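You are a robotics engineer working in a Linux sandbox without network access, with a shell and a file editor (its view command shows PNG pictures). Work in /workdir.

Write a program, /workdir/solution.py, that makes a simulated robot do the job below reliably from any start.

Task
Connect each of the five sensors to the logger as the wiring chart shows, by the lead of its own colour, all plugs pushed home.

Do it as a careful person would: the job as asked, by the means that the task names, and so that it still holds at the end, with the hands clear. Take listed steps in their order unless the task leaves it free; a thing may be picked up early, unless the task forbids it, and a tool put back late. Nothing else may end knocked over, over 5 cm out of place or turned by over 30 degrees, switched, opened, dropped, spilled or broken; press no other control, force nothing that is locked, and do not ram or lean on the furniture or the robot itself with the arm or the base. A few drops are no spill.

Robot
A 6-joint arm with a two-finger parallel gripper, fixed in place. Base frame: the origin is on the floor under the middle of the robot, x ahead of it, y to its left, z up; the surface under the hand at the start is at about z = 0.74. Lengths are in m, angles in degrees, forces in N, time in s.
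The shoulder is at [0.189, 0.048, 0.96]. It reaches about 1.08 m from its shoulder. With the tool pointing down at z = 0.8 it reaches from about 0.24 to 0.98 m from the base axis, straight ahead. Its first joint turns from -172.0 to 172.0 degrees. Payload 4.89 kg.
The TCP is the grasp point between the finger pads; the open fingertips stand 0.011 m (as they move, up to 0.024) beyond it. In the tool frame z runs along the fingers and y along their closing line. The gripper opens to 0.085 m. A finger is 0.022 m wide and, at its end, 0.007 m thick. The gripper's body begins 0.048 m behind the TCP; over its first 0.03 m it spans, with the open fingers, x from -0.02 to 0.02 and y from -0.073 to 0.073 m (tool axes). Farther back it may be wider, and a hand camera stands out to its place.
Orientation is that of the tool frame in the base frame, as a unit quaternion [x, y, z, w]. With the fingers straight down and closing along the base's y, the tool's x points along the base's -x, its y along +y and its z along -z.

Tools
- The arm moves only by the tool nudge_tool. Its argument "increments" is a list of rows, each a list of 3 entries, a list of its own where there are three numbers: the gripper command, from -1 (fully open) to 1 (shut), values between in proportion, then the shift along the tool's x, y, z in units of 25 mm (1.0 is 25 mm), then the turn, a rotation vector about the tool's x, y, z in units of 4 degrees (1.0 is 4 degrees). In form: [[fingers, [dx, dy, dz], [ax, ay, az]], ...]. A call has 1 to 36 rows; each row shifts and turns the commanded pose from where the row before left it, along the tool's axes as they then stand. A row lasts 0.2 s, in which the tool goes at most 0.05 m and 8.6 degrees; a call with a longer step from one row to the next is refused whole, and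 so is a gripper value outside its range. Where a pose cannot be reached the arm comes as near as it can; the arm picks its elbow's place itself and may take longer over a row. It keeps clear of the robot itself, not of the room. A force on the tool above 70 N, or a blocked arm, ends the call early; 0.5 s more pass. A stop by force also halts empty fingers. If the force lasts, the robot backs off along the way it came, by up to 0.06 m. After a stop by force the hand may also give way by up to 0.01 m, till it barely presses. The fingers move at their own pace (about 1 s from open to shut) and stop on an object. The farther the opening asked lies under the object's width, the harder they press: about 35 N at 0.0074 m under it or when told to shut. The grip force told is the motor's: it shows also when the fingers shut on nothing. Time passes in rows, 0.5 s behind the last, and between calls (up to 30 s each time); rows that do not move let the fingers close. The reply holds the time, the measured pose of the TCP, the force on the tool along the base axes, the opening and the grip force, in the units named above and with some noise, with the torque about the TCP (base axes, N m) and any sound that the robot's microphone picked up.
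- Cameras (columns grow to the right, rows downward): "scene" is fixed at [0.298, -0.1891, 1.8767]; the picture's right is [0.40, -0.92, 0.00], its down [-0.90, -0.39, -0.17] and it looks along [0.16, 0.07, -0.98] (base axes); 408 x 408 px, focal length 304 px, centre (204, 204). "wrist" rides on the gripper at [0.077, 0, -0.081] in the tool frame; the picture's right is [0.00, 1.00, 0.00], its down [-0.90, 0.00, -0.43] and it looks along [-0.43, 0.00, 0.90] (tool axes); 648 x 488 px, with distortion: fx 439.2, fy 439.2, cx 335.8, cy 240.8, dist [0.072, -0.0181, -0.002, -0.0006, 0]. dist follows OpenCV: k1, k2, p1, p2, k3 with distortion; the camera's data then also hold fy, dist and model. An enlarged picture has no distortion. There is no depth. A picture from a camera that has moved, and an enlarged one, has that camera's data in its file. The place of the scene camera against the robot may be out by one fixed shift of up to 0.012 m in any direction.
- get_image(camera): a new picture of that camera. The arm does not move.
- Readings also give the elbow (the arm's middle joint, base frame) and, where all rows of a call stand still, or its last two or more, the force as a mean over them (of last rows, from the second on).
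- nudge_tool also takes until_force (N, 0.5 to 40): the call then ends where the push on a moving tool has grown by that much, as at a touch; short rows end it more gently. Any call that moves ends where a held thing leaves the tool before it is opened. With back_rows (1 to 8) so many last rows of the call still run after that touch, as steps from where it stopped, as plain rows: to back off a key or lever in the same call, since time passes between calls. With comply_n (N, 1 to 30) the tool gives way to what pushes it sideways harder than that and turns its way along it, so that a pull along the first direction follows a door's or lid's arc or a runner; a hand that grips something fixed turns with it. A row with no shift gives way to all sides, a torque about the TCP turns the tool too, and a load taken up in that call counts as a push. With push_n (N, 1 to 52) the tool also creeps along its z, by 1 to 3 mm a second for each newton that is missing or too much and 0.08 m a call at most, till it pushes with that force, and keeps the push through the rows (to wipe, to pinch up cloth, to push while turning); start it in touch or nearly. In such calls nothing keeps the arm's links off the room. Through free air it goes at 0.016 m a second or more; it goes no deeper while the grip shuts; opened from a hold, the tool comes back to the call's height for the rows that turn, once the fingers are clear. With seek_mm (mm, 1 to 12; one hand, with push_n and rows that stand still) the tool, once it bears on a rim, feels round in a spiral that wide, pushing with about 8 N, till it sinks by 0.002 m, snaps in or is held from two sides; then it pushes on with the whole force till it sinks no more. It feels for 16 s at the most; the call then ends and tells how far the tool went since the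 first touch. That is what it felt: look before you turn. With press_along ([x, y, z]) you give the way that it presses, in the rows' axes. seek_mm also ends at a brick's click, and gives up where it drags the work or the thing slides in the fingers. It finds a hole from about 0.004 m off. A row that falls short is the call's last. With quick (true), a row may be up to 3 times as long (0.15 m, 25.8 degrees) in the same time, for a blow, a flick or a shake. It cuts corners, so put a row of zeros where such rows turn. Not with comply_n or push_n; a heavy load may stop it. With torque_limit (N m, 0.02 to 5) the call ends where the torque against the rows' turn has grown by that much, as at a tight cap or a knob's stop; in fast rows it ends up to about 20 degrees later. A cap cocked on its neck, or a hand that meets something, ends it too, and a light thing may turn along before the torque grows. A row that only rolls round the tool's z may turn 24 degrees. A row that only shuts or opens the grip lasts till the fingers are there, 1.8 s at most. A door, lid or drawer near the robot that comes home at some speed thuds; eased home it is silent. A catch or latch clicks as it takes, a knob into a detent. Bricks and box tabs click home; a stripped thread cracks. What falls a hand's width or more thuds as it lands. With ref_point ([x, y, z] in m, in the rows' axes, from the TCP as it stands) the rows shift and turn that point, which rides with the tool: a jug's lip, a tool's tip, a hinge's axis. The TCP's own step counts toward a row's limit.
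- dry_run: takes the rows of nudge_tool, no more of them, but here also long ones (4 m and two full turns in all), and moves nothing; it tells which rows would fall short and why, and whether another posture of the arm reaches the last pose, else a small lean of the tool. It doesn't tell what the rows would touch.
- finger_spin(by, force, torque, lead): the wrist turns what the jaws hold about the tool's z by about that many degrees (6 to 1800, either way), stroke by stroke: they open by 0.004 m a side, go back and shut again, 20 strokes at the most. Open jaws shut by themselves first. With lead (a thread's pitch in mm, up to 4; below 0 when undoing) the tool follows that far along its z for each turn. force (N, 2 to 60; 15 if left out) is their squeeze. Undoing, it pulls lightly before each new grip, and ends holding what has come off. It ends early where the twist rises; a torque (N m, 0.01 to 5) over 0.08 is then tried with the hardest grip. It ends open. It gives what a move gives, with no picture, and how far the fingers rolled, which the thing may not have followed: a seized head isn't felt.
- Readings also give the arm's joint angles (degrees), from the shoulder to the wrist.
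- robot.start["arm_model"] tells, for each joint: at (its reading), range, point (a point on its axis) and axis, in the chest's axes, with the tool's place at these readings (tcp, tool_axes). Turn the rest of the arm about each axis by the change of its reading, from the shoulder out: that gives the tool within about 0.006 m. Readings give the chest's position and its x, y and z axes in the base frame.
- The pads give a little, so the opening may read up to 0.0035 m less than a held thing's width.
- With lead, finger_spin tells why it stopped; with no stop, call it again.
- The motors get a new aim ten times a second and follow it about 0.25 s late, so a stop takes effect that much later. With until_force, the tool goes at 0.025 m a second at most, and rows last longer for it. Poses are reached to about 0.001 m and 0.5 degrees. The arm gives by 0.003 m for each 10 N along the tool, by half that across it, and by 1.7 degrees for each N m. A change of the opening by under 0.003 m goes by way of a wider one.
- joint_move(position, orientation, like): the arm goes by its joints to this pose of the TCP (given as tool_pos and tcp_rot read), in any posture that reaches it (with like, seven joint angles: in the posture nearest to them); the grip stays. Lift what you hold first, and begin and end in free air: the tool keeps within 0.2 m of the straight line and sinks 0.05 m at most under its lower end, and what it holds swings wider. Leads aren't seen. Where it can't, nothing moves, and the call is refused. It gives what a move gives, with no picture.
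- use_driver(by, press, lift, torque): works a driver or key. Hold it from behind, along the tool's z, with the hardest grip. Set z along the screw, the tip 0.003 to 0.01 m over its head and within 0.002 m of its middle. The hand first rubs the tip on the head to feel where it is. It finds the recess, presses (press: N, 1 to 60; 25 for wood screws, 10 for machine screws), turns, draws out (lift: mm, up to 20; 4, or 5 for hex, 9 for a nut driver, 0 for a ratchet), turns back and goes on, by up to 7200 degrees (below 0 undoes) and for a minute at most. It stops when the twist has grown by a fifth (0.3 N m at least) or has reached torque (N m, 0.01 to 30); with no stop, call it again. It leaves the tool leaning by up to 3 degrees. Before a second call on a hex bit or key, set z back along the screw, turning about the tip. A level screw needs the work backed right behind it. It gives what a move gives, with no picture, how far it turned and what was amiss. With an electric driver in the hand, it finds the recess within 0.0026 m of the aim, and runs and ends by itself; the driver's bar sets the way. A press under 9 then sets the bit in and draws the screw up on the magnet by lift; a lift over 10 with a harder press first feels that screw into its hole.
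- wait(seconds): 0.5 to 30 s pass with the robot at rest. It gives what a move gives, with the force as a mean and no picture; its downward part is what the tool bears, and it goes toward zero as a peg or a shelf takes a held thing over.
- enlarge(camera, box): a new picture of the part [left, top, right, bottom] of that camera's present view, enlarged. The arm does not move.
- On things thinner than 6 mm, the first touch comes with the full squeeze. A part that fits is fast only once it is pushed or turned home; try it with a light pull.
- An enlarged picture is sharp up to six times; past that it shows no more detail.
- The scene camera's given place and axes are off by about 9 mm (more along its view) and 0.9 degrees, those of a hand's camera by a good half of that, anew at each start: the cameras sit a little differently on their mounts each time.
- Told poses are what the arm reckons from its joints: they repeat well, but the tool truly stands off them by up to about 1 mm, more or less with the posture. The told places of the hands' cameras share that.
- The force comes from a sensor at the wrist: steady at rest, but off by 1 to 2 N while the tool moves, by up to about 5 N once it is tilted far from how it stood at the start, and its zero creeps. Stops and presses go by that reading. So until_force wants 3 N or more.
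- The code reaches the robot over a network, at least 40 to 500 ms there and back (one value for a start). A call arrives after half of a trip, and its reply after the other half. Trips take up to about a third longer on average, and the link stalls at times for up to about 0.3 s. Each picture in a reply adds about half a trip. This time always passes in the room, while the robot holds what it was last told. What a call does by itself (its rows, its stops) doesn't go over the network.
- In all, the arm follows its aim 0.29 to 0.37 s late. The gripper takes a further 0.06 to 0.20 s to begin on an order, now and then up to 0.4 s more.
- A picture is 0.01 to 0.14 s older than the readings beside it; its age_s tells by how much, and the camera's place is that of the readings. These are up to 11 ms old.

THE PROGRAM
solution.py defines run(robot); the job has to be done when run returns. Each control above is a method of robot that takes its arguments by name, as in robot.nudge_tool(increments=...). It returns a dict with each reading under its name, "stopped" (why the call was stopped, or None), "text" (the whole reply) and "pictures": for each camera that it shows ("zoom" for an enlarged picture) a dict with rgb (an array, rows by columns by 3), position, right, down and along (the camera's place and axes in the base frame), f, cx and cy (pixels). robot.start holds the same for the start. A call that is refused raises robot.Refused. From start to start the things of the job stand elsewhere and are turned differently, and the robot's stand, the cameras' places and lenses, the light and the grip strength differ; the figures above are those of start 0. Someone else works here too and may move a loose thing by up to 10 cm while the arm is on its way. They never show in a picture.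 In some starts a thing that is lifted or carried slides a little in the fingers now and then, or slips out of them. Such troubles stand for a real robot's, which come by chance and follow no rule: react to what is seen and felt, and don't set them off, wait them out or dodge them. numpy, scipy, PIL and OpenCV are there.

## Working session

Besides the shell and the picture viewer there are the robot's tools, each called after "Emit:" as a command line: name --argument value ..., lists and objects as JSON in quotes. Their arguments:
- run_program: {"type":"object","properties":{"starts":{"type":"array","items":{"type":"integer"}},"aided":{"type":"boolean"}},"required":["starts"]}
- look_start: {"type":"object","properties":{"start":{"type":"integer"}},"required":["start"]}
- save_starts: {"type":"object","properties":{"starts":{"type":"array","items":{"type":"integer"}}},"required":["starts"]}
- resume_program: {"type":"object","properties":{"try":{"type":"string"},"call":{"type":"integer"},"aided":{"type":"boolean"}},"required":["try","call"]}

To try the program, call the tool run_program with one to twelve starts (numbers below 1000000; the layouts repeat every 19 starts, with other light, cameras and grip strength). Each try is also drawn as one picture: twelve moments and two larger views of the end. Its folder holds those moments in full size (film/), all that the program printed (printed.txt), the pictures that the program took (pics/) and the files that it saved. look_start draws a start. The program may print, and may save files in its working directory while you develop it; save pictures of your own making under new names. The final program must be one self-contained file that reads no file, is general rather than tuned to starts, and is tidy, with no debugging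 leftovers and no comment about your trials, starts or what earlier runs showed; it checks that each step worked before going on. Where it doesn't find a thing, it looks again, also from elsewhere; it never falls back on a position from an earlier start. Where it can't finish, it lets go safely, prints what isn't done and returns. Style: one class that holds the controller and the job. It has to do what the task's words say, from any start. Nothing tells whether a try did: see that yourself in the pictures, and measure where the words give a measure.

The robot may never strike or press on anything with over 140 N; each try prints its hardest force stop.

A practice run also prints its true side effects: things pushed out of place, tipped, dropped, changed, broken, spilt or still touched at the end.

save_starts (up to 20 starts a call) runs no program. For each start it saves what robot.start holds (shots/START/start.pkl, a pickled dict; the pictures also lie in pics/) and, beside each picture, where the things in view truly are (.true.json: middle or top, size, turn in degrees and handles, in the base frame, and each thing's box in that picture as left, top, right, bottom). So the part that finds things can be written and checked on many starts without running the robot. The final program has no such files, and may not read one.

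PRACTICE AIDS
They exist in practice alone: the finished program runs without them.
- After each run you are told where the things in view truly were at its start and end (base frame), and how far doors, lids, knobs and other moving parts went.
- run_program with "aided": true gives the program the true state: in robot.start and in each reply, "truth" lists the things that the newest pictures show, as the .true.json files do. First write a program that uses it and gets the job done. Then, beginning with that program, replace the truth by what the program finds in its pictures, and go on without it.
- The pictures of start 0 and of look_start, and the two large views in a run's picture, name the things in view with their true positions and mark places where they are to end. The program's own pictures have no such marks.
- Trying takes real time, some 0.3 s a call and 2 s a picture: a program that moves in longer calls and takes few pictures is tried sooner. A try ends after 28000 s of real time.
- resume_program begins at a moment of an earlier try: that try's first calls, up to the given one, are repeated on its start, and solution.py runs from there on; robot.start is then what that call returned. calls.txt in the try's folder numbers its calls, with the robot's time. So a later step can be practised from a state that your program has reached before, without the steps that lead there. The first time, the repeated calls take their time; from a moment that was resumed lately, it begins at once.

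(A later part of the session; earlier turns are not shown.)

```bash
cd /workdir && cat src/p3_setup.py
```

```text
    # ---------------------------------------------------------------- the sensors, the logger and the chart

    def find_sensors(self, view):
        """The places of five coloured blocks that stand in a row, in the order of COLOURS."""
        step = 0.002
        grid = plane_grid(np.r_[view.eye[:2], self.table + 0.06], [1, 0, 0], [0, 1, 0], 0.7, 0.7, step)
        labels = colour_labels(sample(view.rgb, project(view, grid)))
        blocks = []
        for index in range(len(COLOURS)):
            thick = cv2.morphologyEx((labels == index).astype(np.uint8), cv2.MORPH_OPEN, disc(0.008 / step))
            _, _, stats, middles = cv2.connectedComponentsWithStats(thick)
            blocks.append([grid[round(y), round(x)] for (x, y), stat in zip(middles[1:], stats[1:])
                           if 0.0005 < stat[4] * step ** 2 < 0.0026 and max(stat[2:4]) * step < 0.075])
        best, least = None, 0.008
        for places in map(np.array, itertools.product(*blocks)):
            along = np.linalg.svd(places - places.mean(0))[2][0]
            ranks = np.argsort(np.argsort(places @ along)) - 2
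            error = np.linalg.norm(places - places.mean(0) - SENSOR_PITCH * ranks[:, None] * along, axis=1).mean()
            if error < least:
                best, least = places, error
        return best

    def device(self, holes, shapes):
        """A device, given its row of sockets; they face the robot."""
        middle = holes.mean(0)
        along = np.linalg.svd(holes - middle)[2][0]
        back = unit(np.cross(along, UP))
        heading = heading_of(back * np.sign(back @ (middle - self.shoulder)))
        axes = turn(heading)
        return SimpleNamespace(holes=holes, middle=middle, heading=heading, axes=axes, shapes=shapes,
                               solids=[solid(middle + corners(*shape) @ axes.T) for shape in shapes])

    @staticmethod
    def hole_map(view, middle, axes, half_height, half_width, step):
        """A piece of a device's face, and how much each place on it looks like a socket's dark hole."""
        grid = plane_grid(middle, -axes[:, 2], -axes[:, 1], half_height, half_width, step)
        pixels = project(view, grid)
        light = np.log(sample(view.rgb, pixels).max(-1) + 0.05)
        inner = cv2.GaussianBlur(light, (0, 0), 0.0012 / step)
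        rim = np.min([ndimage.shift(inner, 0.0062 / step * np.array([np.cos(a), np.sin(a)]), order=0, mode="nearest")
                      for a in np.radians(np.arange(0, 360, 45))], axis=0)
        seen = cv2.erode(sample(view.clear, pixels, False), disc(0.005 / step))
        return grid, light, np.maximum(rim - inner, 0) * seen

    def find_hole(self, view, guess, axes, reach):
        """The point of the face where a hole shows within `reach` of the guess, or None."""
        step = 0.0002
        grid, light, score = self.hole_map(view, guess, axes, reach + 0.008, reach + 0.008, step)
        score[np.linalg.norm(grid - guess, axis=-1) > reach] = 0
        if score.max() < 0.3:
            return None
        point = grid[np.unravel_index(score.argmax(), score.shape)]
        for _ in range(3):
            off = np.linalg.norm(grid - point, axis=-1)
            dark, bright = np.median(light[off < 0.002]), np.median(light[(off > 0.0045) & (off < 0.006)])
            weight = np.clip((bright - light) / max(bright - dark, 0.1) * 2 - 0.5, 0, 1) * (off < 0.0048)
            point = np.tensordot(weight, grid, 2) / (weight.sum() + 1e-9)
        return point if 0.0024 < np.sqrt(weight.sum() / np.pi) * step < 0.0043 else None

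    def find_row(self, view, device, reach):
        """Where the view shows the device's five holes, up to `reach` along the row from where expected."""
        step = 0.001
        grid, _, score = self.hole_map(view, device.middle, device.axes, 0.03, reach + 0.11, step)
        score = cv2.dilate(np.minimum(score, 0.6), disc(0.002 / step))
        spread = device.holes - device.middle
        scales = np.linspace(0.86, 1.18, 17)
        totals = np.array([cv2.GaussianBlur(sum(ndimage.shift(score, (0, tooth), order=0) for tooth in
                                                scale * spread @ device.axes[:, 1] / step), (0, 0), 1.5)
                           for scale in scales])
        totals[:, np.abs((grid - device.middle) @ device.axes[:, 1]) > reach] = 0
        if totals.max() < 1.3:
            return [None] * 5
        scale, row, column = np.unravel_index(totals.argmax(), totals.shape)
        return [self.find_hole(view, guess, device.axes, 0.004) for guess in grid[row, column] + scales[scale] * spread]

    def locate_devices(self):
        """Find the sensors and, in line with them, the logger, to within a centimetre."""
        self.follow([(np.r_[self.aim[:2], max(self.aim[2], self.table + 0.36)], self.angles)], rest=0)
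        spots = [np.array([x, y, self.table]) for x in (0.6, 0.7, 0.45) for y in (-0.08, -0.35, 0.2)]
        for view in self.views_from((spot, 0.52, (0, 0, 0), -3) for spot in spots):
            blocks = self.find_sensors(view)
            if blocks is None:
                continue
            rough = self.device(blocks, SENSOR_SOLIDS)
            ranks = np.argsort(np.argsort(blocks @ rough.axes[:, 1])) - 2
            middle = np.r_[(rough.middle - 0.014 * rough.axes[:, 0])[:2], self.table + SOCKET_HEIGHT]
            left = rough.axes[:, 1]
            sensors = self.device(middle + SENSOR_PITCH * ranks[:, None] * left, SENSOR_SOLIDS)
            for side in (-1, 1):
                centre = middle + 0.25 * side * left
                logger = self.device(centre - PORT_PITCH * np.arange(-2, 3)[:, None] * left, LOGGER_SOLIDS)
                for front in self.views_from([((middle + centre) / 2, 0.38, (sensors.heading, 12, 0), 2)]):
                    ports = self.find_row(front, logger, 0.06)
                    offsets = [port - hole for port, hole in zip(ports, logger.holes) if port is not None]
                    if len(offsets) >= 4:
                        moved = np.mean(offsets, 0) @ left * left
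                        self.devices = [sensors, self.device(logger.holes + moved, LOGGER_SOLIDS)]
                        return
        raise Trouble("the sensors and the logger were not found")

    def feel_table(self):
        """Touch a bare place in front of the devices, to learn the height of the table."""
        spots = self.spot(-0.1, np.array([0.0, 0.06, -0.06, 0.12, -0.12]))
        for view in self.views_from([(spots[0], 0.3, (self.devices[0].heading, 0, 0))]):
            patches = [plane_grid(spot, [1, 0, 0], [0, 1, 0], 0.03, 0.04, 0.002) for spot in spots]
            taken = [np.sum(colour_labels(sample(view.rgb, project(view, patch))) != BARE) for patch in patches]
            self.opening = GRIP_OPENING
            self.travel(spots[np.argmin(taken)] + 0.07 * UP, self.angles)
            touched = not self.shift(-0.035 * UP, speed=0.025, until_force=4) \
                or not self.shift(-0.03 * UP, speed=0.008, until_force=4)
            height = self.aim[2] - fingertip(GRIP_OPENING)
            self.shift(0.08 * UP)
            if touched:
                rise = (height - self.table) * UP
                self.devices = [self.device(device.holes + rise, device.shapes) for device in self.devices]
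                self.table = height
                return
        raise Trouble("the table was not felt")

    def adjust(self, views, sightings):
        """Fit the ten holes and the camera's seat on the hand to all sightings (view, hole, pixel)."""
        which_view, which_hole, pixels = map(np.array, zip(*sightings))
        guess = np.vstack([device.holes for device in self.devices])

        def errors(values):
            holes = values[6:].reshape(-1, 3)
            shown = np.array([project(self.mounted(view, values[:6]), holes) for view in views])
            return np.r_[(shown[which_view, which_hole] - pixels).ravel() / 0.4,
                         values[:3] / 0.005, values[3:6] / 0.01, (holes - guess).ravel() / 0.03,
                         (holes[:, 2].mean() - self.table - SOCKET_HEIGHT) / 0.0004]

        fit = optimize.least_squares(errors, np.r_[self.mount, guess.ravel()], loss="soft_l1", x_scale=0.001)
        self.mount = fit.x[:6]
        misses = np.linalg.norm(errors(fit.x)[:2 * len(pixels)].reshape(-1, 2), axis=1) * 0.4
        counts = np.bincount(which_hole[misses < 2], minlength=10).reshape(2, 5)
        devices = []
        for device, holes, seen in zip(self.devices, fit.x[6:].reshape(2, 5, 3), counts):
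            if np.sum(seen >= 3) < 3:
                return False
            ranks = np.argsort(np.argsort(device.holes @ device.axes[:, 1]))
            line = np.polyfit(ranks[seen >= 3], holes[seen >= 3], 1)
            devices.append(self.device(ranks[:, None] * line[0] + line[1], device.shapes))
        self.devices = devices
        return np.median(misses) < 1.0

    def measure_sockets(self):
        """Look at the sockets from many sides: that tells both their places and the camera's own."""
        sensors, logger = self.devices
        views, sightings = [], []
        for extra in (0, 12, -12):
            stances = ((sensors, 0.22, -32, 20, 0), (sensors, 0.24, 25, 8, -10), (sensors, 0.3, 0, 22, 8),
                       (logger, 0.24, -30, 8, 10), (logger, 0.2, 0, 24, -6), (logger, 0.22, 38, 18, 0))
            for view in self.views_from((device.middle, distance, (device.heading + yaw + extra, pitch, roll), 2)
                                        for device, distance, yaw, pitch, roll in stances):
                points = self.find_row(view, sensors, 0.019) + self.find_row(view, logger, 0.019)
                sightings += [(len(views), index, project(view, point))
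                              for index, point in enumerate(points) if point is not None]
                views.append(view)
            if len(views) >= 5 and len(sightings) >= 25 and self.adjust(views, sightings):
                numbers = self.port_numbers(views)
                if numbers:
                    for names, device in zip((COLOURS, numbers), self.devices):
                        self.sockets.update({name: SimpleNamespace(place=hole, heading=device.heading, axes=device.axes)
                                             for name, hole in zip(names, device.holes)})
                    return
        raise Trouble("the sockets could not be measured")

    def port_numbers(self, views):
        """The numbers printed over the logger's ports."""
        logger = self.devices[1]
        spots = logger.holes + 0.023 * UP
        for view in sorted(views, key=lambda view: -unit(logger.middle - view.eye) @ logger.axes[:, 0]):
            grids = [plane_grid(spot, -UP, -logger.axes[:, 1], 0.012, 0.012, 0.0004) for spot in spots]
            numbers = read_digits([sample(view.rgb, project(view, grid)).mean(-1) for grid in grids])
            if numbers:
                return numbers
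        return None

    def on_chart(self, pose, places):
        """Base-frame points of (left, up) places on a chart that stands at (x, y, heading)."""
        x, y, heading = (np.asarray(value)[..., None] for value in pose)
        left, up = np.moveaxis(np.asarray(places, float), -1, 0)
        back, rise = up * np.sin(np.radians(CHART_LEAN)), up * np.cos(np.radians(CHART_LEAN))
        cos, sin = np.cos(np.radians(heading)), np.sin(np.radians(heading))
        return np.stack(np.broadcast_arrays(x + back * cos - left * sin, y + back * sin + left * cos,
                                            self.table + rise), -1)

    def find_chart(self, view):
        """The pose (x, y, heading) at which the chart's print lies best on the picture, or None."""
        bright = np.percentile(view.rgb.min(2), 85)
        coloured = (colour_labels(view.rgb) >= 0) & (view.rgb.max(2) > 0.45 * bright)
        dark = (view.rgb.max(2) < 0.45 * bright) & (view.clear > 0)
        paper = (view.rgb.min(2) > 0.6 * bright) & ~coloured
        rows = np.array(CHART_ROWS)
        (label_in, label_out), (box_out, box_in) = CHART_LABEL, CHART_BOX
        marks = [(coloured, itertools.product((label_in + 0.003, label_out - 0.003), np.r_[rows - 0.01, rows + 0.01])),
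                 (coloured, itertools.product((-0.09, -0.02, 0.05), rows)),
                 (dark, itertools.product((box_out + 0.004, box_in - 0.004), np.r_[rows - 0.01, rows + 0.01])),
                 (paper, itertools.product((label_out + 0.005, label_in - 0.005, box_in + 0.005, box_out - 0.005),
                                           np.r_[rows - 0.009, rows + 0.009])),
                 (paper, itertools.product(np.linspace(-0.16, 0.19, 12), (rows[-1] - 0.02, rows[-1] - 0.05)))]
        marks = [(mask.astype(np.float32), np.array(list(places))) for mask, places in marks]
        start = np.mean([device.middle for device in self.devices], 0) + 0.2 * self.devices[0].axes[:, 0]
        best, span = np.r_[start[:2], self.devices[0].heading], np.array([0.2, 0.3, 28.0])
        for count, blur in ((41, 4.0), (15, 2.0), (11, 1.0), (9, 0.7)):
            poses = np.stack(np.meshgrid(*np.linspace(best - span, best + span, count).T)).reshape(3, count, -1)
            soft = [(cv2.GaussianBlur(mask, (0, 0), blur), places) for mask, places in marks]
            score = np.array([np.mean([sample(mask, project(view, self.on_chart(batch, places))).mean(-1)
                                       for mask, places in soft], 0) for batch in poses.transpose(1, 0, 2)])
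            best = poses.reshape(3, -1)[:, score.argmax()]
            span = span * 4 / (count - 1)
        return best if score.max() > 0.55 else None

    def read_chart(self):
        """Find the chart and read from it the port of each colour."""
        heading = self.devices[0].heading
        target = np.mean([device.middle for device in self.devices], 0) + 0.26 * self.devices[0].axes[:, 0] + 0.1 * UP
        for yaw, pitch, distance in ((0, 22, 0.5), (0, 26, 0.42), (-15, 22, 0.46), (15, 18, 0.55), (0, 10, 0.55)):
            for view in self.views_from([(target, distance, (heading + yaw, pitch, 0), -6)]):
                pose = self.find_chart(view)
                if pose is None:
                    continue
                target = self.on_chart(pose, [(0.0, CHART_ROWS[2])])[0]
                self.stand_chart(pose)
                wiring = self.read_rows(view, pose)
                if wiring:
                    return wiring
        raise Trouble("the wiring chart could not be read")

    def stand_chart(self, pose):
        half = CHART_WIDTH / 2
        sheet = self.on_chart(pose, list(itertools.product((-half, half), (0, CHART_LENGTH))))
        back = turn(pose[2])[:, 0]
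        foot = np.vstack([sheet[::2], sheet[::2] + CHART_DEPTH * back])
        self.chart = SimpleNamespace(pose=pose, solids=[solid(np.vstack([sheet, sheet + 0.012 * back])),
                                                        solid(np.vstack([foot, foot + 0.005 * UP]))])

    def read_rows(self, view, pose):
        """For each colour the number in the box at which its line ends, or None if any is unclear."""
        def pixels(left, up, half_width, half_height):
            places = plane_grid(np.array([left, up]), [0, -1], [-1, 0], half_height, half_width, 0.0005)
            return project(view, self.on_chart(pose, places.reshape(-1, 2)).reshape(places.shape[:2] + (3,)))

        boxes = [pixels(np.mean(CHART_BOX), row, 0.018, 0.0135) for row in CHART_ROWS]
        if min(sample(view.clear, box, False).mean() for box in boxes) < 0.98:
            return None
        numbers = read_digits([sample(view.rgb, box).mean(-1) for box in boxes])
        ends = [colour_labels(sample(view.rgb, pixels(CHART_BOX[1] + 0.01, row, 0.006, 0.006))) for row in CHART_ROWS]
        votes = np.array([np.bincount(end[end >= 0], minlength=5) for end in ends])
        if not numbers or votes.max(1).min() < 40 or len(set(votes.argmax(1))) < 5:
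            return None
        return {COLOURS[colour]: number for colour, number in zip(votes.argmax(1), numbers)}
```

```bash
cd /workdir && cat src/p4_leads.py
```

```text
    # ---------------------------------------------------------------- finding the leads

    def spot(self, back, left, up=0.0):
        """A place given from the middle of the foot of the devices' fronts."""
        middle = np.mean([device.middle for device in self.devices], 0) - SOCKET_HEIGHT * UP
        return middle + np.stack(np.broadcast_arrays(back, left, up), -1) @ self.devices[0].axes.T

    def back_and_left(self, place):
        return ((place - self.spot(0, 0)) @ self.devices[0].axes).T[:2]

    def in_front(self, place):
        """Whether places lie in front of the devices, where the leads that are plugged in hang."""
        back, left = self.back_and_left(place)
        return (back < 0.01) & (np.abs(left) < ROW_END - 0.02)

    def start_map(self):
        """A map of the table, to be filled with the colour that lies at each place."""
        self.grid = plane_grid(self.spot(0.08, 0, 0.003), [1, 0, 0], [0, 1, 0], 0.42, 0.75, MAP_STEP)
        self.map = np.full(self.grid.shape[:2], UNSEEN, np.int8)

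    def enter(self, view):
        """Enter into the map what the view shows of the table."""
        view.open = view.clear.copy()
        for body in self.obstacles():
            points = np.linspace(body.points[:, None], body.points, 6).reshape(-1, 3)
            points = points[(points - view.eye) @ view.axes[:, 2] > 0.01]
            if len(points) > 2:
                cv2.fillConvexPoly(view.open, cv2.convexHull(project(view, points).astype(np.int32)), 0)
        view.open = cv2.erode(view.open, disc(2))
        pixels = project(view, self.grid)
        view.seen = (sample(view.open, pixels, False) > 0) & (unit(view.eye - self.grid)[..., 2] > 0.66)
        labels, faint = (sample(colour_labels(view.rgb, least) + 1, pixels, False) - 1 for least in (0.34, 0.2))
        size = round(0.054 / MAP_STEP)
        in_sight = np.maximum(cv2.blur(view.seen.astype(np.float32), (size, size)), 0.7)
        for hues in ([0], [1, 2], [3], [4]):
            alike = np.isin(faint, hues) & view.seen
            broad = cv2.blur(alike.astype(np.float32), (size, size)) > 0.75 * in_sight
            labels[alike & ndimage.maximum_filter(broad, size * 3 // 2)] = OTHER
        self.map[view.seen] = labels[view.seen]
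        return view

    def loose_plugs(self, view, colour):
        """The plugs of this colour that the view shows lying on the table, even if other leads cross them."""
        index, tinted, labels = COLOURS.index(colour), tint(view.rgb, colour), colour_labels(view.rgb)
        foreign = cv2.morphologyEx(((labels >= 0) & (labels != index)).astype(np.uint8), cv2.MORPH_OPEN, disc(1))
        view = SimpleNamespace(**{**vars(view), "open": view.open * (1 - foreign)})
        own = cv2.morphologyEx((self.map == index).astype(np.uint8), cv2.MORPH_CLOSE, disc(0.0045 / MAP_STEP))
        thickness = ndimage.distance_transform_edt(view.seen & (own > 0) & (self.map >= 0)) * MAP_STEP
        headings, slides = np.reshape(np.meshgrid(np.arange(-180, 180, 10), np.arange(-0.012, 0.013, 0.003)), (2, -1))
        fits = []
        for _ in range(10):
            if thickness.max() < 0.005:
                break
            lump = self.grid[np.unravel_index(cv2.GaussianBlur(thickness, (0, 0), 1).argmax(), thickness.shape)]
            thickness[length(self.grid - lump) < 0.013] = 0
            sight = lump - view.eye
            place = view.eye + sight * (self.table + PLUG_RADIUS - view.eye[2]) / sight[2]
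            poses = np.vstack([np.column_stack([place + slides[:, None] * direction(headings)
                                                + side * direction(headings + 90), headings, 0 * headings])
                               for side in np.linspace(-0.0075, 0.0075, 7)])
            scores = plug_scores(view, tinted, poses, 0.002)
            least = max(0.25, 0.75 * scores.max())
            for _ in range(3):
                if scores.max() > least:
                    best = poses[scores.argmax()]
                    fits.append(fit_plug(view, tinted, best, [0.003, 0.002, 0.0015, 8, 3]))
                    scores[(np.abs(wrap(poses[:, 3] - best[3])) < 45) & (length(poses - best) < 0.011)] = 0
        plugs = []
        for fit in sorted(fits, key=lambda fit: -fit.score):
            body = project(view, plane_grid(fit.place, *turn(fit.heading).T[:2], 0.009, 0.003, 0.0015))
            shown, covered = np.mean(sample(tinted, body)[..., 0] > 0.5), sample(foreign, body, False).mean()
            doubted = sum(length(fit.place - phantom) < 0.02 for phantom in self.phantoms) > 1
            if shown > max(0.85 - covered, 0.2) and fit.score > (0.8 if doubted else 0.58) + 0.15 * covered \
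                    and all(length(fit.place - plug.place) > 0.012 for plug in plugs):
                plugs.append(SimpleNamespace(colour=colour, **vars(fit)))
        return plugs[:len(self.open_ends(colour))]

    def survey(self, view):
        """Sort what the map holds into the loose plugs that the view shows, other lumps, and cable."""
        self.plugs = [plug for colour in COLOURS if self.open_ends(colour) for plug in self.loose_plugs(view, colour)]
        rest, layers = np.zeros(self.map.shape, bool), np.zeros(self.map.shape, np.uint8)
        for index, colour in enumerate(COLOURS):
            mask = (self.map == index).astype(np.uint8)
            for plug in self.plugs_of(colour):
                ends = plug.place + [[-0.014], [0.01]] * direction(plug.heading)
                ends += (ends - view.eye) * (ends[0, 2] - self.grid[0, 0, 2]) / (view.eye[2] - ends[0, 2])
                first, last = np.rint((ends - self.grid[0, 0])[:, 1::-1] / MAP_STEP).astype(int).tolist()
                cv2.line(mask, first, last, 0, round(0.018 / MAP_STEP))
            mask = without_specks(ndimage.binary_opening(mask, np.ones((2, 2))), 10)
            rest |= mask
            layers += cv2.dilate(mask.astype(np.uint8), disc(2))
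        lumps = cv2.morphologyEx(rest.astype(np.uint8), cv2.MORPH_OPEN, disc(0.0056 / MAP_STEP))
        self.lumps = self.grid[(lumps > 0) | rest & (layers > 1) | (self.map == OTHER)]
        self.cables, self.cable_colours = self.grid[rest], self.map[rest]
        plugged = [index for index, colour in enumerate(COLOURS) if self.anchors(colour)]
        self.raised = np.isin(self.cable_colours, plugged) & self.in_front(self.cables)

    def plugs_of(self, colour):
        return [plug for plug in self.plugs if plug.colour == colour]

    def cable_of(self, colour):
        return self.cables[self.cable_colours == COLOURS.index(colour)]

    def trace(self, plug):
        """Points along the cable, one step apart, from a plug on for as far as the map shows it."""
        cable, bends = cKDTree(self.cable_of(plug.colour)[:, :2]), np.arange(-40, 41, 4)
        heading, missed = plug.heading + 180, 0
        points = [plug.place + step * TRACE_STEP * direction(heading) for step in range(4)]
        while missed < 5 and len(points) * TRACE_STEP < 0.33:
            rays = points[-1] + np.linspace(0.004, 0.016, 5)[:, None, None] * direction(heading + bends)
            support = cable.query_ball_point(rays[..., :2], 0.0022, return_length=True).sum(0) - 0.15 * np.abs(bends)
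            missed = 0 if support.max() > 9 else missed + 1
            heading += 0 if missed else bends[support.argmax()]
            points.append(points[-1] + TRACE_STEP * direction(heading))
        return np.array(points[:len(points) - missed])

    def table_views(self, spots):
        """Views of the table around (back, left) spots, entered into the map."""
        angles, spots = (self.devices[0].heading, 0, 0), np.clip(spots, (-0.1, -0.5), (0.26, 0.4))
        return map(self.enter, self.views_from((self.spot(*spot), 0.42, angles, -10) for spot in spots))

    def search(self, colour):
        """Look over the table, first where the lead is expected, until a loose plug of it shows."""
        near = self.expected[colour]
        spots = [(back, left) for back in (-0.08, 0.1, 0.26) for left in (-0.5, -0.27, 0.0, 0.3)]
        spots.sort(key=lambda spot: length(self.spot(*spot) - near))
        for view in self.table_views([self.back_and_left(near)] + spots):
            self.survey(view)
            if self.plugs_of(colour):
                break
        return self.plugs_of(colour)

    def look_over(self, place, heading):
        """Survey a place on the table from close by: from straight above and along the heading, if possible."""
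        ends = place + np.array([[-0.028], [0.02]]) * direction(heading)
        for swing, (ahead, height, pitch) in itertools.product((0, 30, -30, 70, -70, 180), (
                (0.04, 0.125, -10), (0.01, 0.12, 0), (0.055, 0.13, 0), (-0.04, 0.12, 0), (0.09, 0.15, -8),
                (-0.05, 0.13, 14), (0.01, 0.2, 0), (-0.09, 0.14, 22))):
            hover = np.r_[place[:2], self.table + height] + ahead * direction(heading + swing)
            angles = np.array([self.within_wrist_range(hover, heading + swing), pitch, 0])
            sight = np.linspace(hover + tool_axes(angles) @ self.told_eye, ends, 30)
            in_sight = distance_to(self.obstacles(), sight).min() > 0.003
            if in_sight and self.clearance(hover, angles, GRIP_OPENING) > 0.015 and self.way_to(hover, angles):
                self.opening = GRIP_OPENING
                self.travel(hover, angles)
                self.survey(self.enter(self.look()))
                return True
        return False

    def look_closely(self, plug):
        """The same plug as seen from close by, or as it was if there is no place to look from."""
        for _ in range(3):
            if not self.look_over(plug.place, plug.heading):
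                break
            if not self.plugs_of(plug.colour):
                self.look_over(plug.place + 0.02 * direction(plug.heading + 90), plug.heading + 50)
            if not self.plugs_of(plug.colour):
                self.phantoms.append(plug.place)
                raise Trouble("the plug is not where it was seen")
            before, plug = plug, min(self.plugs_of(plug.colour), key=lambda other: length(other.place - plug.place))
            if length(plug.place - before.place) < 0.015 and abs(wrap(plug.heading - before.heading)) < 20:
                break
        return plug

    def order_of_leads(self):
        """The order of the colours: first what lies in front of the sockets, then what lies on top of others."""
        list(self.table_views([(0.12, 0.34), (-0.08, 0.3), (-0.08, -0.3), (0.24, -0.36), (0.1, -0.4)]))
        masks = {colour: without_specks(self.map == index, 26) for index, colour in enumerate(COLOURS)}
        gaps = {colour: bridged(mask, round(0.021 / MAP_STEP)) for colour, mask in masks.items()}
        for colour, mask in masks.items():
            self.expected[colour] = np.median(self.grid[mask], 0) if mask.any() else self.spot(0, 0)
        distance = length((self.grid - self.spot(-0.03, 0)) @ self.devices[0].axes * [2, 1, 0])
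        order = []
        while len(order) < len(COLOURS):
            rest = [colour for colour in COLOURS if colour not in order]
            order.append(min(rest, key=lambda colour: distance[masks[colour]].min(initial=1.0) + 0.01 * sum(
                np.sum(gaps[colour] & masks[other]) for other in rest if other != colour)))
        return order
```

```bash
cd /workdir && cat src/p5_hands.py
```

```text
    # ---------------------------------------------------------------- taking hold

    def plan_hold(self, colour, spot, heading, half_width, stances, plug=None):
        """How the fingers can close on a part of a plug, or on cable, in the first (yaw, pitch) that is free."""
        hard = np.vstack([self.lumps] + [plug_footprint(other) for other in self.plugs if other is not plug])
        blind = 0.0045 * (self.cable_colours == COLOURS.index(colour))
        to_cable = room_beside(spot, heading, self.cables, blind)
        to_hard = np.minimum(room_beside(spot, heading, hard),
                             room_beside(spot, heading, self.cables[self.raised], blind[self.raised]))
        over_cable = plug is not None and to_cable.min() < half_width + 0.0115
        room = (to_hard if over_cable else np.minimum(to_hard, to_cable)) - half_width
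        if room.min() < FINGER_THICKNESS + 0.0015 or to_cable.min() < 0.0055:
            return None
        cost = 1.5 * over_cable + 6 * sum(length(spot - before) < 0.008 for before in self.tried)
        for (rank, (yaw, pitch)), widest in itertools.product(enumerate(stances), (0.008, 0.0035)):
            gaps = np.minimum((room - FINGER_THICKNESS) / 2, widest)
            opening = 2 * half_width + gaps.sum()
            angles = np.array([self.within_wrist_range(spot, yaw), pitch, 0])
            place = np.r_[spot[:2], self.table + 0.003 * np.sin(np.radians(abs(pitch)))]
            place += (gaps[0] - gaps[1]) / 2 * direction(heading + 90)
            place += turn(*angles) @ [0.008 * np.sign(pitch), 0, fingertip(opening)]
            if all(self.clearance(place + rise * UP, angles, opening) > 0.004 for rise in (0, 0.03, 0.06)):
                return SimpleNamespace(colour=colour, spot=spot, end=plug.place if plug else spot, tail=0.0,
                                       radius=CABLE_RADIUS, place=place, angles=angles, opening=opening,
                                       rise=0.0045 if over_cable else 0.001,
                                       cost=cost + 0.008 / gaps.min() + 0.3 * rank)
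        return None

    def plug_holds(self, plug, slides, skew=0, any_stance=False):
        """The possible holds at these places along a plug. Fingers that come askew turn it as they shut."""
        heading = plug.heading + skew
        stances = [(heading, 0)]
        if any_stance:
            yaws = sorted((heading, heading + 180), key=lambda yaw: abs(wrap(yaw - self.bearing(plug.place))))
            stances = [(yaw, pitch) for pitch in (0, 26, -26, -40) for yaw in yaws]
        for slide in slides:
            spot = plug.place + slide * direction(plug.heading)
            radius = PLUG_RADIUS if slide < PLUG_TIP else PIN_RADIUS
            half_width = (radius + 0.011 * np.sin(np.radians(abs(skew)))) / np.cos(np.radians(skew))
            hold = self.plan_hold(plug.colour, spot, heading, half_width, stances, plug)
            if hold:
                hold.radius = radius
                hold.cost += min(100 * abs(slide), 1) + 3 * (1 - plug.score) + abs(skew) / 20
                yield hold

    def plan_grip(self, plug):
        """The best hold by which a plug can be put into a socket, or None."""
        holds = self.plug_holds(plug, (0, -0.002, 0.003, -0.004))
        return min((hold for hold in holds if hold.cost < 6.5), key=lambda hold: hold.cost, default=None)

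    def take_hold(self, hold):
        """Feel the way down to the table and shut the fingers just above it."""
        self.tried.append(hold.spot)
        self.opening = hold.opening
        above = hold.place + 0.05 * UP
        if self.way_is_free([(above, hold.angles)], 0.01):
            self.follow([(above, hold.angles)], speed=0.15, rest=2)
        else:
            self.travel(above, hold.angles)
        if self.follow([(hold.place + 0.006 * UP, hold.angles)], speed=0.025, until_force=4):
            self.follow([(hold.place - 0.004 * UP, hold.angles)], speed=0.008, rest=0, until_force=4)
        height = self.aim[2] - hold.place[2]
        if height > 0.0065:
            raise Trouble("the fingers met something on their way down")
        self.shift(max(0.0008, hold.rise - height * (height > 0.002)) * UP, speed=0.02)
        self.close_on(hold.radius)
        self.hold = hold
        self.map[self.map == COLOURS.index(hold.colour)] = UNSEEN

    def close_on(self, radius):
        self.set_opening(0.0)
        if not max(0.0005, 2 * radius - 0.0035) < self.reading["opening"] < 2 * radius + 0.002:
            raise Trouble("the fingers did not shut on the lead alone")

    def let_go(self):
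        """Open the fingers a little and lift them clear."""
        if self.opening == 0:
            self.set_opening(max(self.reading["opening"] + 0.01, 0.014))
        self.hold = None
        self.shift(max(0.12 + self.table - self.aim[2], 0.01) * UP, speed=0.15)

    def held_plug(self):
        """Where the plug sits in the fingers, seen in an enlarged picture; and that picture."""
        tool, axes = self.measured_pose()
        hand = axes * [-1, 1, -1]
        size = np.array(self.wide["rgb"].shape[1::-1])
        middle = np.clip(project(self.camera(self.wide), self.wide_spot), size / 4, size * 3 / 4)
        view = self.look(np.r_[middle - size / 4, middle + size / 4])
        tinted = tint(view.rgb, self.hold.colour)
        guesses = np.array([np.r_[tool + hand @ [along, 0, -PLUG_DEPTH], self.angles[:2]]
                            for along in np.linspace(-0.012, 0.012, 25)])
        guess = guesses[plug_scores(view, tinted, guesses, 0.0015).argmax()]
        fits = [fit_plug(view, tinted, guess + [0, 0, 0, 0, pitch], [0.003, 0.001, 0.003, 2, 6])
                for pitch in (-14, 0, 14)]
        plug = max(fits, key=lambda fit: fit.fine - 0.001 * abs(fit.pitch - self.angles[1]))
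        if plug.score < 0.35:
            raise Trouble("no plug is seen in the fingers")
        plug.offset = (plug.place - tool) @ hand
        plug.tilt = np.array([wrap(plug.heading - self.angles[0]), plug.pitch - self.angles[1], 0])
        if abs(plug.tilt[1]) > 28 or not -0.0065 < plug.offset[0] < 0.014:
            raise Trouble("the plug sits badly in the fingers")
        return plug, view

    def move_held(self, poses, feel=True):
        """Carry in stretches, and stop if the load is lost or, when going by feel, if the cable catches."""
        width = self.reading["opening"]
        for place, angles in poses:
            count = int(np.linalg.norm(place - self.aim) / (0.12 if feel else 0.3)) + 1
            for stop in np.linspace(np.r_[self.aim, self.angles], np.r_[place, angles], count + 1)[1:]:
                before = self.aim, self.angles
                options = {"until_force": 4.5} if feel else {}
                arrived = self.follow([(stop[:3], stop[3:])], speed=0.1, rest=0, **options)
                self.expected[self.hold.colour] = self.aim
                if self.reading["opening"] < 0.6 * width:
                    self.hold = None
                    raise Trouble("the lead slipped out of the fingers")
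                if not arrived:
                    self.snags[self.hold.colour] += 1
                    self.follow([before], speed=0.1)
                    raise Trouble("the lead caught on something")

    # ---------------------------------------------------------------- drawing a plug into the open

    def anchors(self, colour):
        return [self.sockets[name].place for name in (colour, self.ports[colour]) if name in self.seated]

    def cable_holds(self, plug):
        """The possible holds on a plug's cable; the hand leans where it could not reach otherwise."""
        cable, path, spots = self.cable_of(plug.colour), self.trace(plug), []
        for spot in cable[np.argsort(length(cable - plug.place))]:
            if any(length(spot - before) < TRACE_STEP for before in spots):
                continue
            spots.append(spot)
            piece = cable[length(cable - spot) < 0.008]
            for _ in range(2):
                spot = piece.mean(0)
                heading = heading_of(np.linalg.svd(piece - spot, full_matrices=False)[2][0])
                piece = cable[np.all(np.abs((cable - spot) @ turn(heading)) < [0.012, 0.0045, 1], 1)]
                if len(piece) < 30:
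                    break
            off_path = length(path - spot)
            tail = off_path.argmin() * TRACE_STEP if off_path.min() < 0.007 else LEAD_REACH
            if len(piece) < 30 or any(tail + length(spot - anchor) > 0.3 and length(spot - anchor) < 0.14
                                      for anchor in self.anchors(plug.colour)):
                continue
            outward = heading_of(spot - self.shoulder)
            along = outward + (heading - outward + 90) % 180 - 90
            leaning = along + np.clip(outward - along, -35, 35)
            stances = ((along, 0), (along + 180, 0), (leaning, 14), (leaning, 28))
            hold = self.plan_hold(plug.colour, spot, along, CABLE_RADIUS, stances)
            if hold:
                hold.end, hold.tail = plug.place, tail
                hold.cost += 1 + 25 * min(tail, length(spot - plug.place) + 0.2)
                yield hold

    def best_hold(self, target, near=None):
        """The best hold by which to move a plug, or else another that lies in its way; None if there is none."""
        holds = list(self.cable_holds(target))
        upright = (self.within_wrist_range(target.place, target.heading), 0, 0)
        in_reach = self.arm_spheres(target.place + PLUG_DEPTH * UP, tool_axes(upright)) is not None
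        for plug in self.plugs:
            apart = length(plug.place - target.place)
            if apart < (0.045 if in_reach else 0.008):
                for skew, slides in ((0, (0, -0.008, 0.008, 0.015, 0.021, 0.026, 0.034)),
                                     (30, (-0.004, 0.004, 0.012)), (-30, (-0.004, 0.004, 0.012))):
                    for hold in self.plug_holds(plug, slides, skew, any_stance=True):
                        hold.cost += apart > 0.008
                        holds.append(hold)
        holds = [hold for hold in holds if near is None or length(hold.spot - near) < 0.05]
        return min(holds, key=lambda hold: hold.cost, default=None)

    def loosen(self, plug):
        """Draw into the open a plug that cannot be taken where it lies."""
        self.tugs[plug.colour] += 1
        first = self.best_hold(plug)
        if first is None or first.cost > 5.5:
            for view in self.table_views([self.back_and_left(plug.place - 0.08 * direction(plug.heading))]):
                self.survey(view)
                first = self.best_hold(plug)
        if first is None:
            raise Trouble("the lead cannot be got at")
        self.look_over(first.spot, first.angles[0])
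        hold = self.best_hold(plug, first.spot)
        if hold is None:
            self.tried.append(first.spot)
            raise Trouble("there is no room for the fingers")
        self.take_hold(hold)
        self.put_down(min(0.035 + 0.01 * self.tugs[plug.colour], 0.09))

    def room_around(self, places):
        """How far places are from everything on the table but the lead that is held."""
        others = np.vstack([self.spot(0, 0), self.lumps,
                            self.cables[self.cable_colours != COLOURS.index(self.hold.colour)]]
                           + [plug_footprint(plug) for plug in self.plugs if plug.colour != self.hold.colour])
        return cKDTree(others[:, :2]).query(places[..., :2])[0]

    def moves_into_the_open(self, least):
        """Level moves of the fingers, best first, each with the place to which it should bring the lead's end."""
        hold, bodies = self.hold, self.obstacles()
        spot = hold.spot + (self.aim - hold.place) * [1, 1, 0]
        end = hold.end + spot - hold.spot
        moves = (np.arange(least, 0.6, 0.02)[:, None, None] * direction(np.arange(0, 360, 10))).reshape(-1, 3)
        goals, ends = spot + moves, end + moves
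        if hold.tail > 0.075:
            ends = goals + unit(end - goals) * np.minimum(length(end - goals), length(end - spot))[:, None]
        fellows = [length(ends - plug.place) - PLUG_RADIUS for plug in self.plugs_of(hold.colour)
                   if length(plug.place - hold.end) > 0.008]
        room = np.min([self.room_around(ends)] + fellows, axis=0)
        scrape = distance_to(bodies, np.linspace(end, ends, 24) + 0.005 * UP)
        (back, left), goal_back = self.back_and_left(ends), self.back_and_left(goals)[0]
        excess = [length(ends - self.shoulder) - 0.86, 0.075 - distance_to(bodies, ends + 0.035 * UP), -0.12 - back,
                  back - 0.22, np.abs(left) - 0.48, -0.19 - goal_back, least - length(ends - end), 0.035 - room]
        if not self.anchors(hold.colour):
            foremost = self.back_and_left(self.cable_of(hold.colour))[0].min(initial=1.0)
            excess.append(min(0, -0.24 - foremost) - moves @ self.devices[0].axes[:, 0])
        cost = length(moves) - 4 * np.minimum(room, 0.05) + 4 * np.maximum(excess, 0).sum(0)
        cost += 0.5 * (scrape.min(0) < np.minimum(0.012, scrape[0] - 0.002))
        cost += (np.abs(left) < ROW_END) * np.where(back > 0, 0.15, 0.6)
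        for anchor in self.anchors(hold.colour):
            cost += 10 * (length(goals - anchor) > max(length(spot - anchor), LEAD_REACH - hold.tail))
        return [(moves[index], ends[index]) for index in np.argsort(cost)[:200] if cost[index] < 5]

    def put_down(self, least=0.0):
        """Lay down what the fingers hold, at least this far off, so that the lead's end lies in the open."""
        level = self.hold.place[2] + self.hold.rise
        angles = np.array([self.angles[0], self.hold.angles[1], 0])
        rises = (0.08, 0.12) if self.seated and self.in_front(self.aim) else (0.02, 0.06, 0.11)
        for (move, end), rise in itertools.product(self.moves_into_the_open(least), rises):
            high, goal = np.r_[self.aim[:2], max(self.aim[2], level + rise)], np.r_[(self.aim + move)[:2], level]
            way = [(high, self.angles), (goal + rise * UP, angles), (goal + 0.015 * UP, angles)]
            if self.clearance(goal, angles, RELEASE_OPENING) > 0.01 and self.way_is_free(way, 0.01):
                self.move_held(way)
                self.shift(-0.014 * UP, speed=0.025, until_force=4)
                self.expected[self.hold.colour] = end
                self.let_go()
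                return
        raise Trouble("there is no free place for the lead")

    # ---------------------------------------------------------------- carrying

    def facing(self, socket):
        return np.array([self.within_wrist_range(socket.place, socket.heading), 0, 0])

    def route(self, place, socket):
        """Spots on the table from a place, round the end of the devices, to the lane before a socket."""
        (back, left), (_, lane) = self.back_and_left(place), self.back_and_left(socket.place)
        spots = [(back, left), (LANE, lane)]
        if back > 0 or back > -0.05 and abs(left) > ROW_END:
            side = np.sign(left)
            spots[1:1] = [(min(back, 0.11), side * max(abs(left), ROW_END)), (LANE, side * (ROW_END + 0.02))]
        elif back > LANE + 0.015:
            spots[1:1] = [(LANE, left)]
        return self.spot(*np.transpose(spots))

    def way_along(self, spots, angles, socket, heights, early=False):
        """Poses over the spots and on to the socket; height and angles change evenly, or the angles at once."""
        facing = self.facing(socket)
        way_so_far = np.cumsum(length(np.diff(spots, axis=0, prepend=spots[:1])))
        shares = way_so_far / max(way_so_far[-1], 1e-6)
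        way = [(spot + np.interp(share, (0, 1), heights) * UP,
                angles + (share > 0 if early else share) * (facing - angles)) for spot, share in zip(spots, shares)]
        return way + [(socket.place + socket.axes @ [-0.055, 0, 0.052], facing)]

    def hoisted_over(self, place):
        """The pose in which the held lead hangs free over a place; the hand leans so as to reach that high."""
        offset = (place - self.shoulder) * [1, 1, 0]
        spot = self.shoulder + unit(offset) * np.clip(length(offset), 0.4, 0.86)
        pitch = np.clip(200 * (length(offset) - 0.45), 15, 60)
        return np.r_[spot[:2], self.table + LEAD_LENGTH + 0.1], np.array([self.bearing(spot), pitch, 0])

    def landings(self):
        """Ways to lay out a hanging lead, best first: the socket for the held plug, and spots from the other one on."""
        colour, bodies, found = self.hold.colour, self.obstacles(), []
        for back, left in itertools.product(np.arange(-0.09, 0.16, 0.03), (0.38, 0.41, 0.44, -0.39, -0.44, -0.49)):
            place = self.spot(back, left)
            name = self.nearest_socket(colour, place)
            spots = self.route(place, self.sockets[name])
            onward = unit(next(spot for spot in spots if length(spot - place) > 0.03) - place)
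            first_stretch = place + np.linspace(-0.03, 0.1, 14)[:, None] * onward
            cost = abs(length(np.diff(spots, axis=0)).sum() - 0.38) + 0.15 * length(place - self.aim)
            cost -= 8 * np.minimum(self.room_around(first_stretch), 0.04).mean()
            cost += 4 * max(length(place - self.shoulder) - 0.8, 0.09 - distance_to(bodies, first_stretch).min(), 0)
            found.append((cost, name, spots))
        return [landing[1:] for landing in sorted(found, key=lambda landing: landing[0])]

    def lay_out(self):
        """Lift the whole lead clear of the others and lay it from a free spot to a socket; give that socket.

        Dragged along the table, it would tow other leads with it. None if there is no way to do so.
        """
        colour, cable = self.hold.colour, self.cable_of(self.hold.colour)
        middle = np.mean([self.aim, *cable[length(cable - self.aim) < 0.28]], 0)
        middle = self.spot(*np.clip(self.back_and_left(middle), (-0.04, -0.5), (0.2, 0.4)))
        for (name, spots), over in itertools.product(self.landings()[:12], (middle, self.aim, self.spot(LANE, 0))):
            lift = [self.hoisted_over(over)]
            sides = np.sign([self.back_and_left(place)[1] for place in (over, spots[0])])
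            round_front = list(self.spot(LANE, sides * ROW_END)) if sides.prod() < 0 else []
            rest = [self.hoisted_over(place) for place in round_front + [spots[0]]]
            rest += self.way_along(spots, rest[-1][1], self.sockets[name], (LEAD_LENGTH, 0.1))
            if self.way_is_free(lift + rest, 0.022):
                self.move_held(lift)
                self.move_held(rest, feel=False)
                self.expected[colour] = spots[0] + 0.08 * unit(spots[-2] - spots[0])
                return name
        return None

    def carry(self, name):
        """Bring the held plug low over the table to a socket."""
        socket = self.sockets[name]
        heights = np.roll((0.11, 0.15, 0.2, 0.26), -2 * (self.snags[self.hold.colour] % 2))
        for height, early in itertools.product(heights, (False, True)):
            way = self.way_along(self.route(self.aim, socket), self.angles, socket, (height, height), early)
            if self.way_is_free(way, 0.022):
                self.move_held(way)
                return
        raise Trouble("there is no free way for the plug")

    # ---------------------------------------------------------------- plugging in

    def line_up(self, socket):
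        """Set the plug's tip, as the camera sees it, straight before the hole; give the TCP's place at its mouth."""
        self.follow([(socket.place + socket.axes @ [-0.046, 0, PLUG_DEPTH], self.facing(socket))], speed=0.08, rest=2)
        plug, view = self.held_plug()
        hole = self.find_hole(view, socket.place, socket.axes, 0.004)
        tip = plug.offset + PLUG_TIP * direction(*plug.tilt[:2])
        for tilt in (plug.tilt * (np.abs(plug.tilt) > [2, 4, 0]), plug.tilt - [0, np.clip(plug.tilt[1], -4, 4), 0]):
            angles = self.facing(socket) - tilt
            mouth = (socket.place if hole is None else hole) - turn(*angles) @ tip + np.median(self.aim_errors, 0)
            if self.clearance(mouth + PIN_LENGTH * socket.axes[:, 0], angles, self.reading["opening"]) > -0.002:
                self.follow([(mouth - 0.008 * socket.axes[:, 0], angles)], speed=0.04, rest=2)
                return mouth
        raise Trouble("the plug sits badly in the fingers")

    def press(self, inward, calm, force, way):
        """Go along a socket's axis, in or out by `way` at the most, until the hand pushes with this force."""
        start = self.measured_pose()[0]
        for _ in range(8):
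            missing = force - (calm - self.force()) @ inward
            if (self.measured_pose()[0] - start) @ inward / way > 1:
                break
            if missing * np.sign(way) < 1.5:
                return True
            self.shift(np.clip(GIVE * missing, -0.008, 0.005) * inward, speed=0.02, rest=2, pressing=True)
        return False

    def ease_off(self, inward):
        self.shift(((self.measured_pose()[0] - self.aim) @ inward + 0.0007) * inward, speed=0.02, pressing=True)

    def seek(self, inward):
        """Let the arm feel round for the hole that the tip has missed."""
        self.take_measured_pose()
        self.nudge([self.row()] * 2, push_n=16, seek_mm=5, press_along=(inward @ self.aim_axes).tolist())
        self.take_measured_pose()
        self.aim = self.aim + GIVE * np.linalg.norm(self.force()) * inward

    def insert(self, socket):
        """Push the held plug in until it snaps, try it with a light pull and push it fully home."""
        inward = socket.axes[:, 0]
        mouth = self.line_up(socket)
        calm, mark = self.force(), len(self.sounds)

        def go(depth):
            self.shift((depth - (self.aim - mouth) @ inward) * inward, speed=0.02, rest=2, pressing=True)

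        go(0.005)
        if (calm - self.force()) @ inward > 9 and "snap" not in self.sounds[mark:]:
            self.seek(inward)
        go(PIN_LENGTH + 0.006)
        if "snap" not in self.sounds[mark:]:
            self.press(inward, calm, HOME_FORCE + 3, 0.007)
        home = "snap" in self.sounds[mark:] and self.press(inward, calm, -5, -0.0035) \
            and self.press(inward, calm, HOME_FORCE, 0.007) and "pop" not in self.sounds[mark:]
        if home:
            self.ease_off(inward)
            miss = self.measured_pose()[0] - mouth + np.median(self.aim_errors, 0)
            self.aim_errors.append(miss - miss @ inward * inward)
        else:
            go(-0.016)
        self.sounds = self.sounds[:mark]
        return home

    def plug_in(self, name):
        """Put the plug that is held before a socket into it, and let go."""
        socket = self.sockets[name]
        if not any(self.insert(socket) for _ in range(3)):
            raise Trouble("the plug would not go in")
        self.let_go()
        self.seated[name] = solid(socket.place + corners((-0.046, -0.008, -0.008), (0, 0.008, 0.008)) @ socket.axes.T)

    def take_seated(self, name, gap=0.0):
        """Take hold of the plug in a socket; give the force as it was before."""
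        socket = self.sockets[name]
        place, angles = socket.place + socket.axes @ [-PLUG_COLLAR[1] - gap, 0, PLUG_DEPTH], self.facing(socket)
        self.opening = RELEASE_OPENING
        self.travel(place + 0.06 * UP, angles)
        if not self.follow([(place, angles)], speed=0.025, rest=2, until_force=4):
            raise Trouble("the fingers met something on their way down")
        calm = self.force()
        self.close_on(PLUG_RADIUS)
        return calm

    def push_home(self, name, gap):
        """Push in a plug that stands out of its socket by `gap`; tell whether it came to a stop."""
        inward = self.sockets[name].axes[:, 0]
        firm = self.press(inward, self.take_seated(name, gap), HOME_FORCE, gap + 0.004)
        self.ease_off(inward)
        self.let_go()
        return firm

    def deliver(self):
        """Put the plug that has just been taken into a socket; a lead's first plug brings the whole lead along."""
        colour = self.hold.colour
        self.move_held([(self.aim + 0.04 * UP, self.angles)])
        self.held_plug()
        name = None if self.anchors(colour) or self.snags[colour] % 3 == 2 else self.lay_out()
        if name is None:
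            name = self.nearest_socket(colour, self.aim)
            self.carry(name)
        self.plug_in(name)

    def lay_anew(self, colour):
        """Pull out a lead's one seated plug and lay the lead out again: that frees the other from a bad place."""
        name, mark = colour if colour in self.seated else self.ports[colour], len(self.sounds)
        self.take_seated(name)
        del self.seated[name]
        self.hold = SimpleNamespace(colour=colour, spot=self.aim, end=self.aim, tail=0.0, rise=0.001,
                                    place=np.r_[self.aim[:2], self.table + PLUG_RADIUS + PLUG_DEPTH],
                                    angles=self.angles)
        self.shift(-0.03 * self.sockets[name].axes[:, 0], speed=0.02, pressing=True)
        self.sounds = self.sounds[:mark]
        self.deliver()
```

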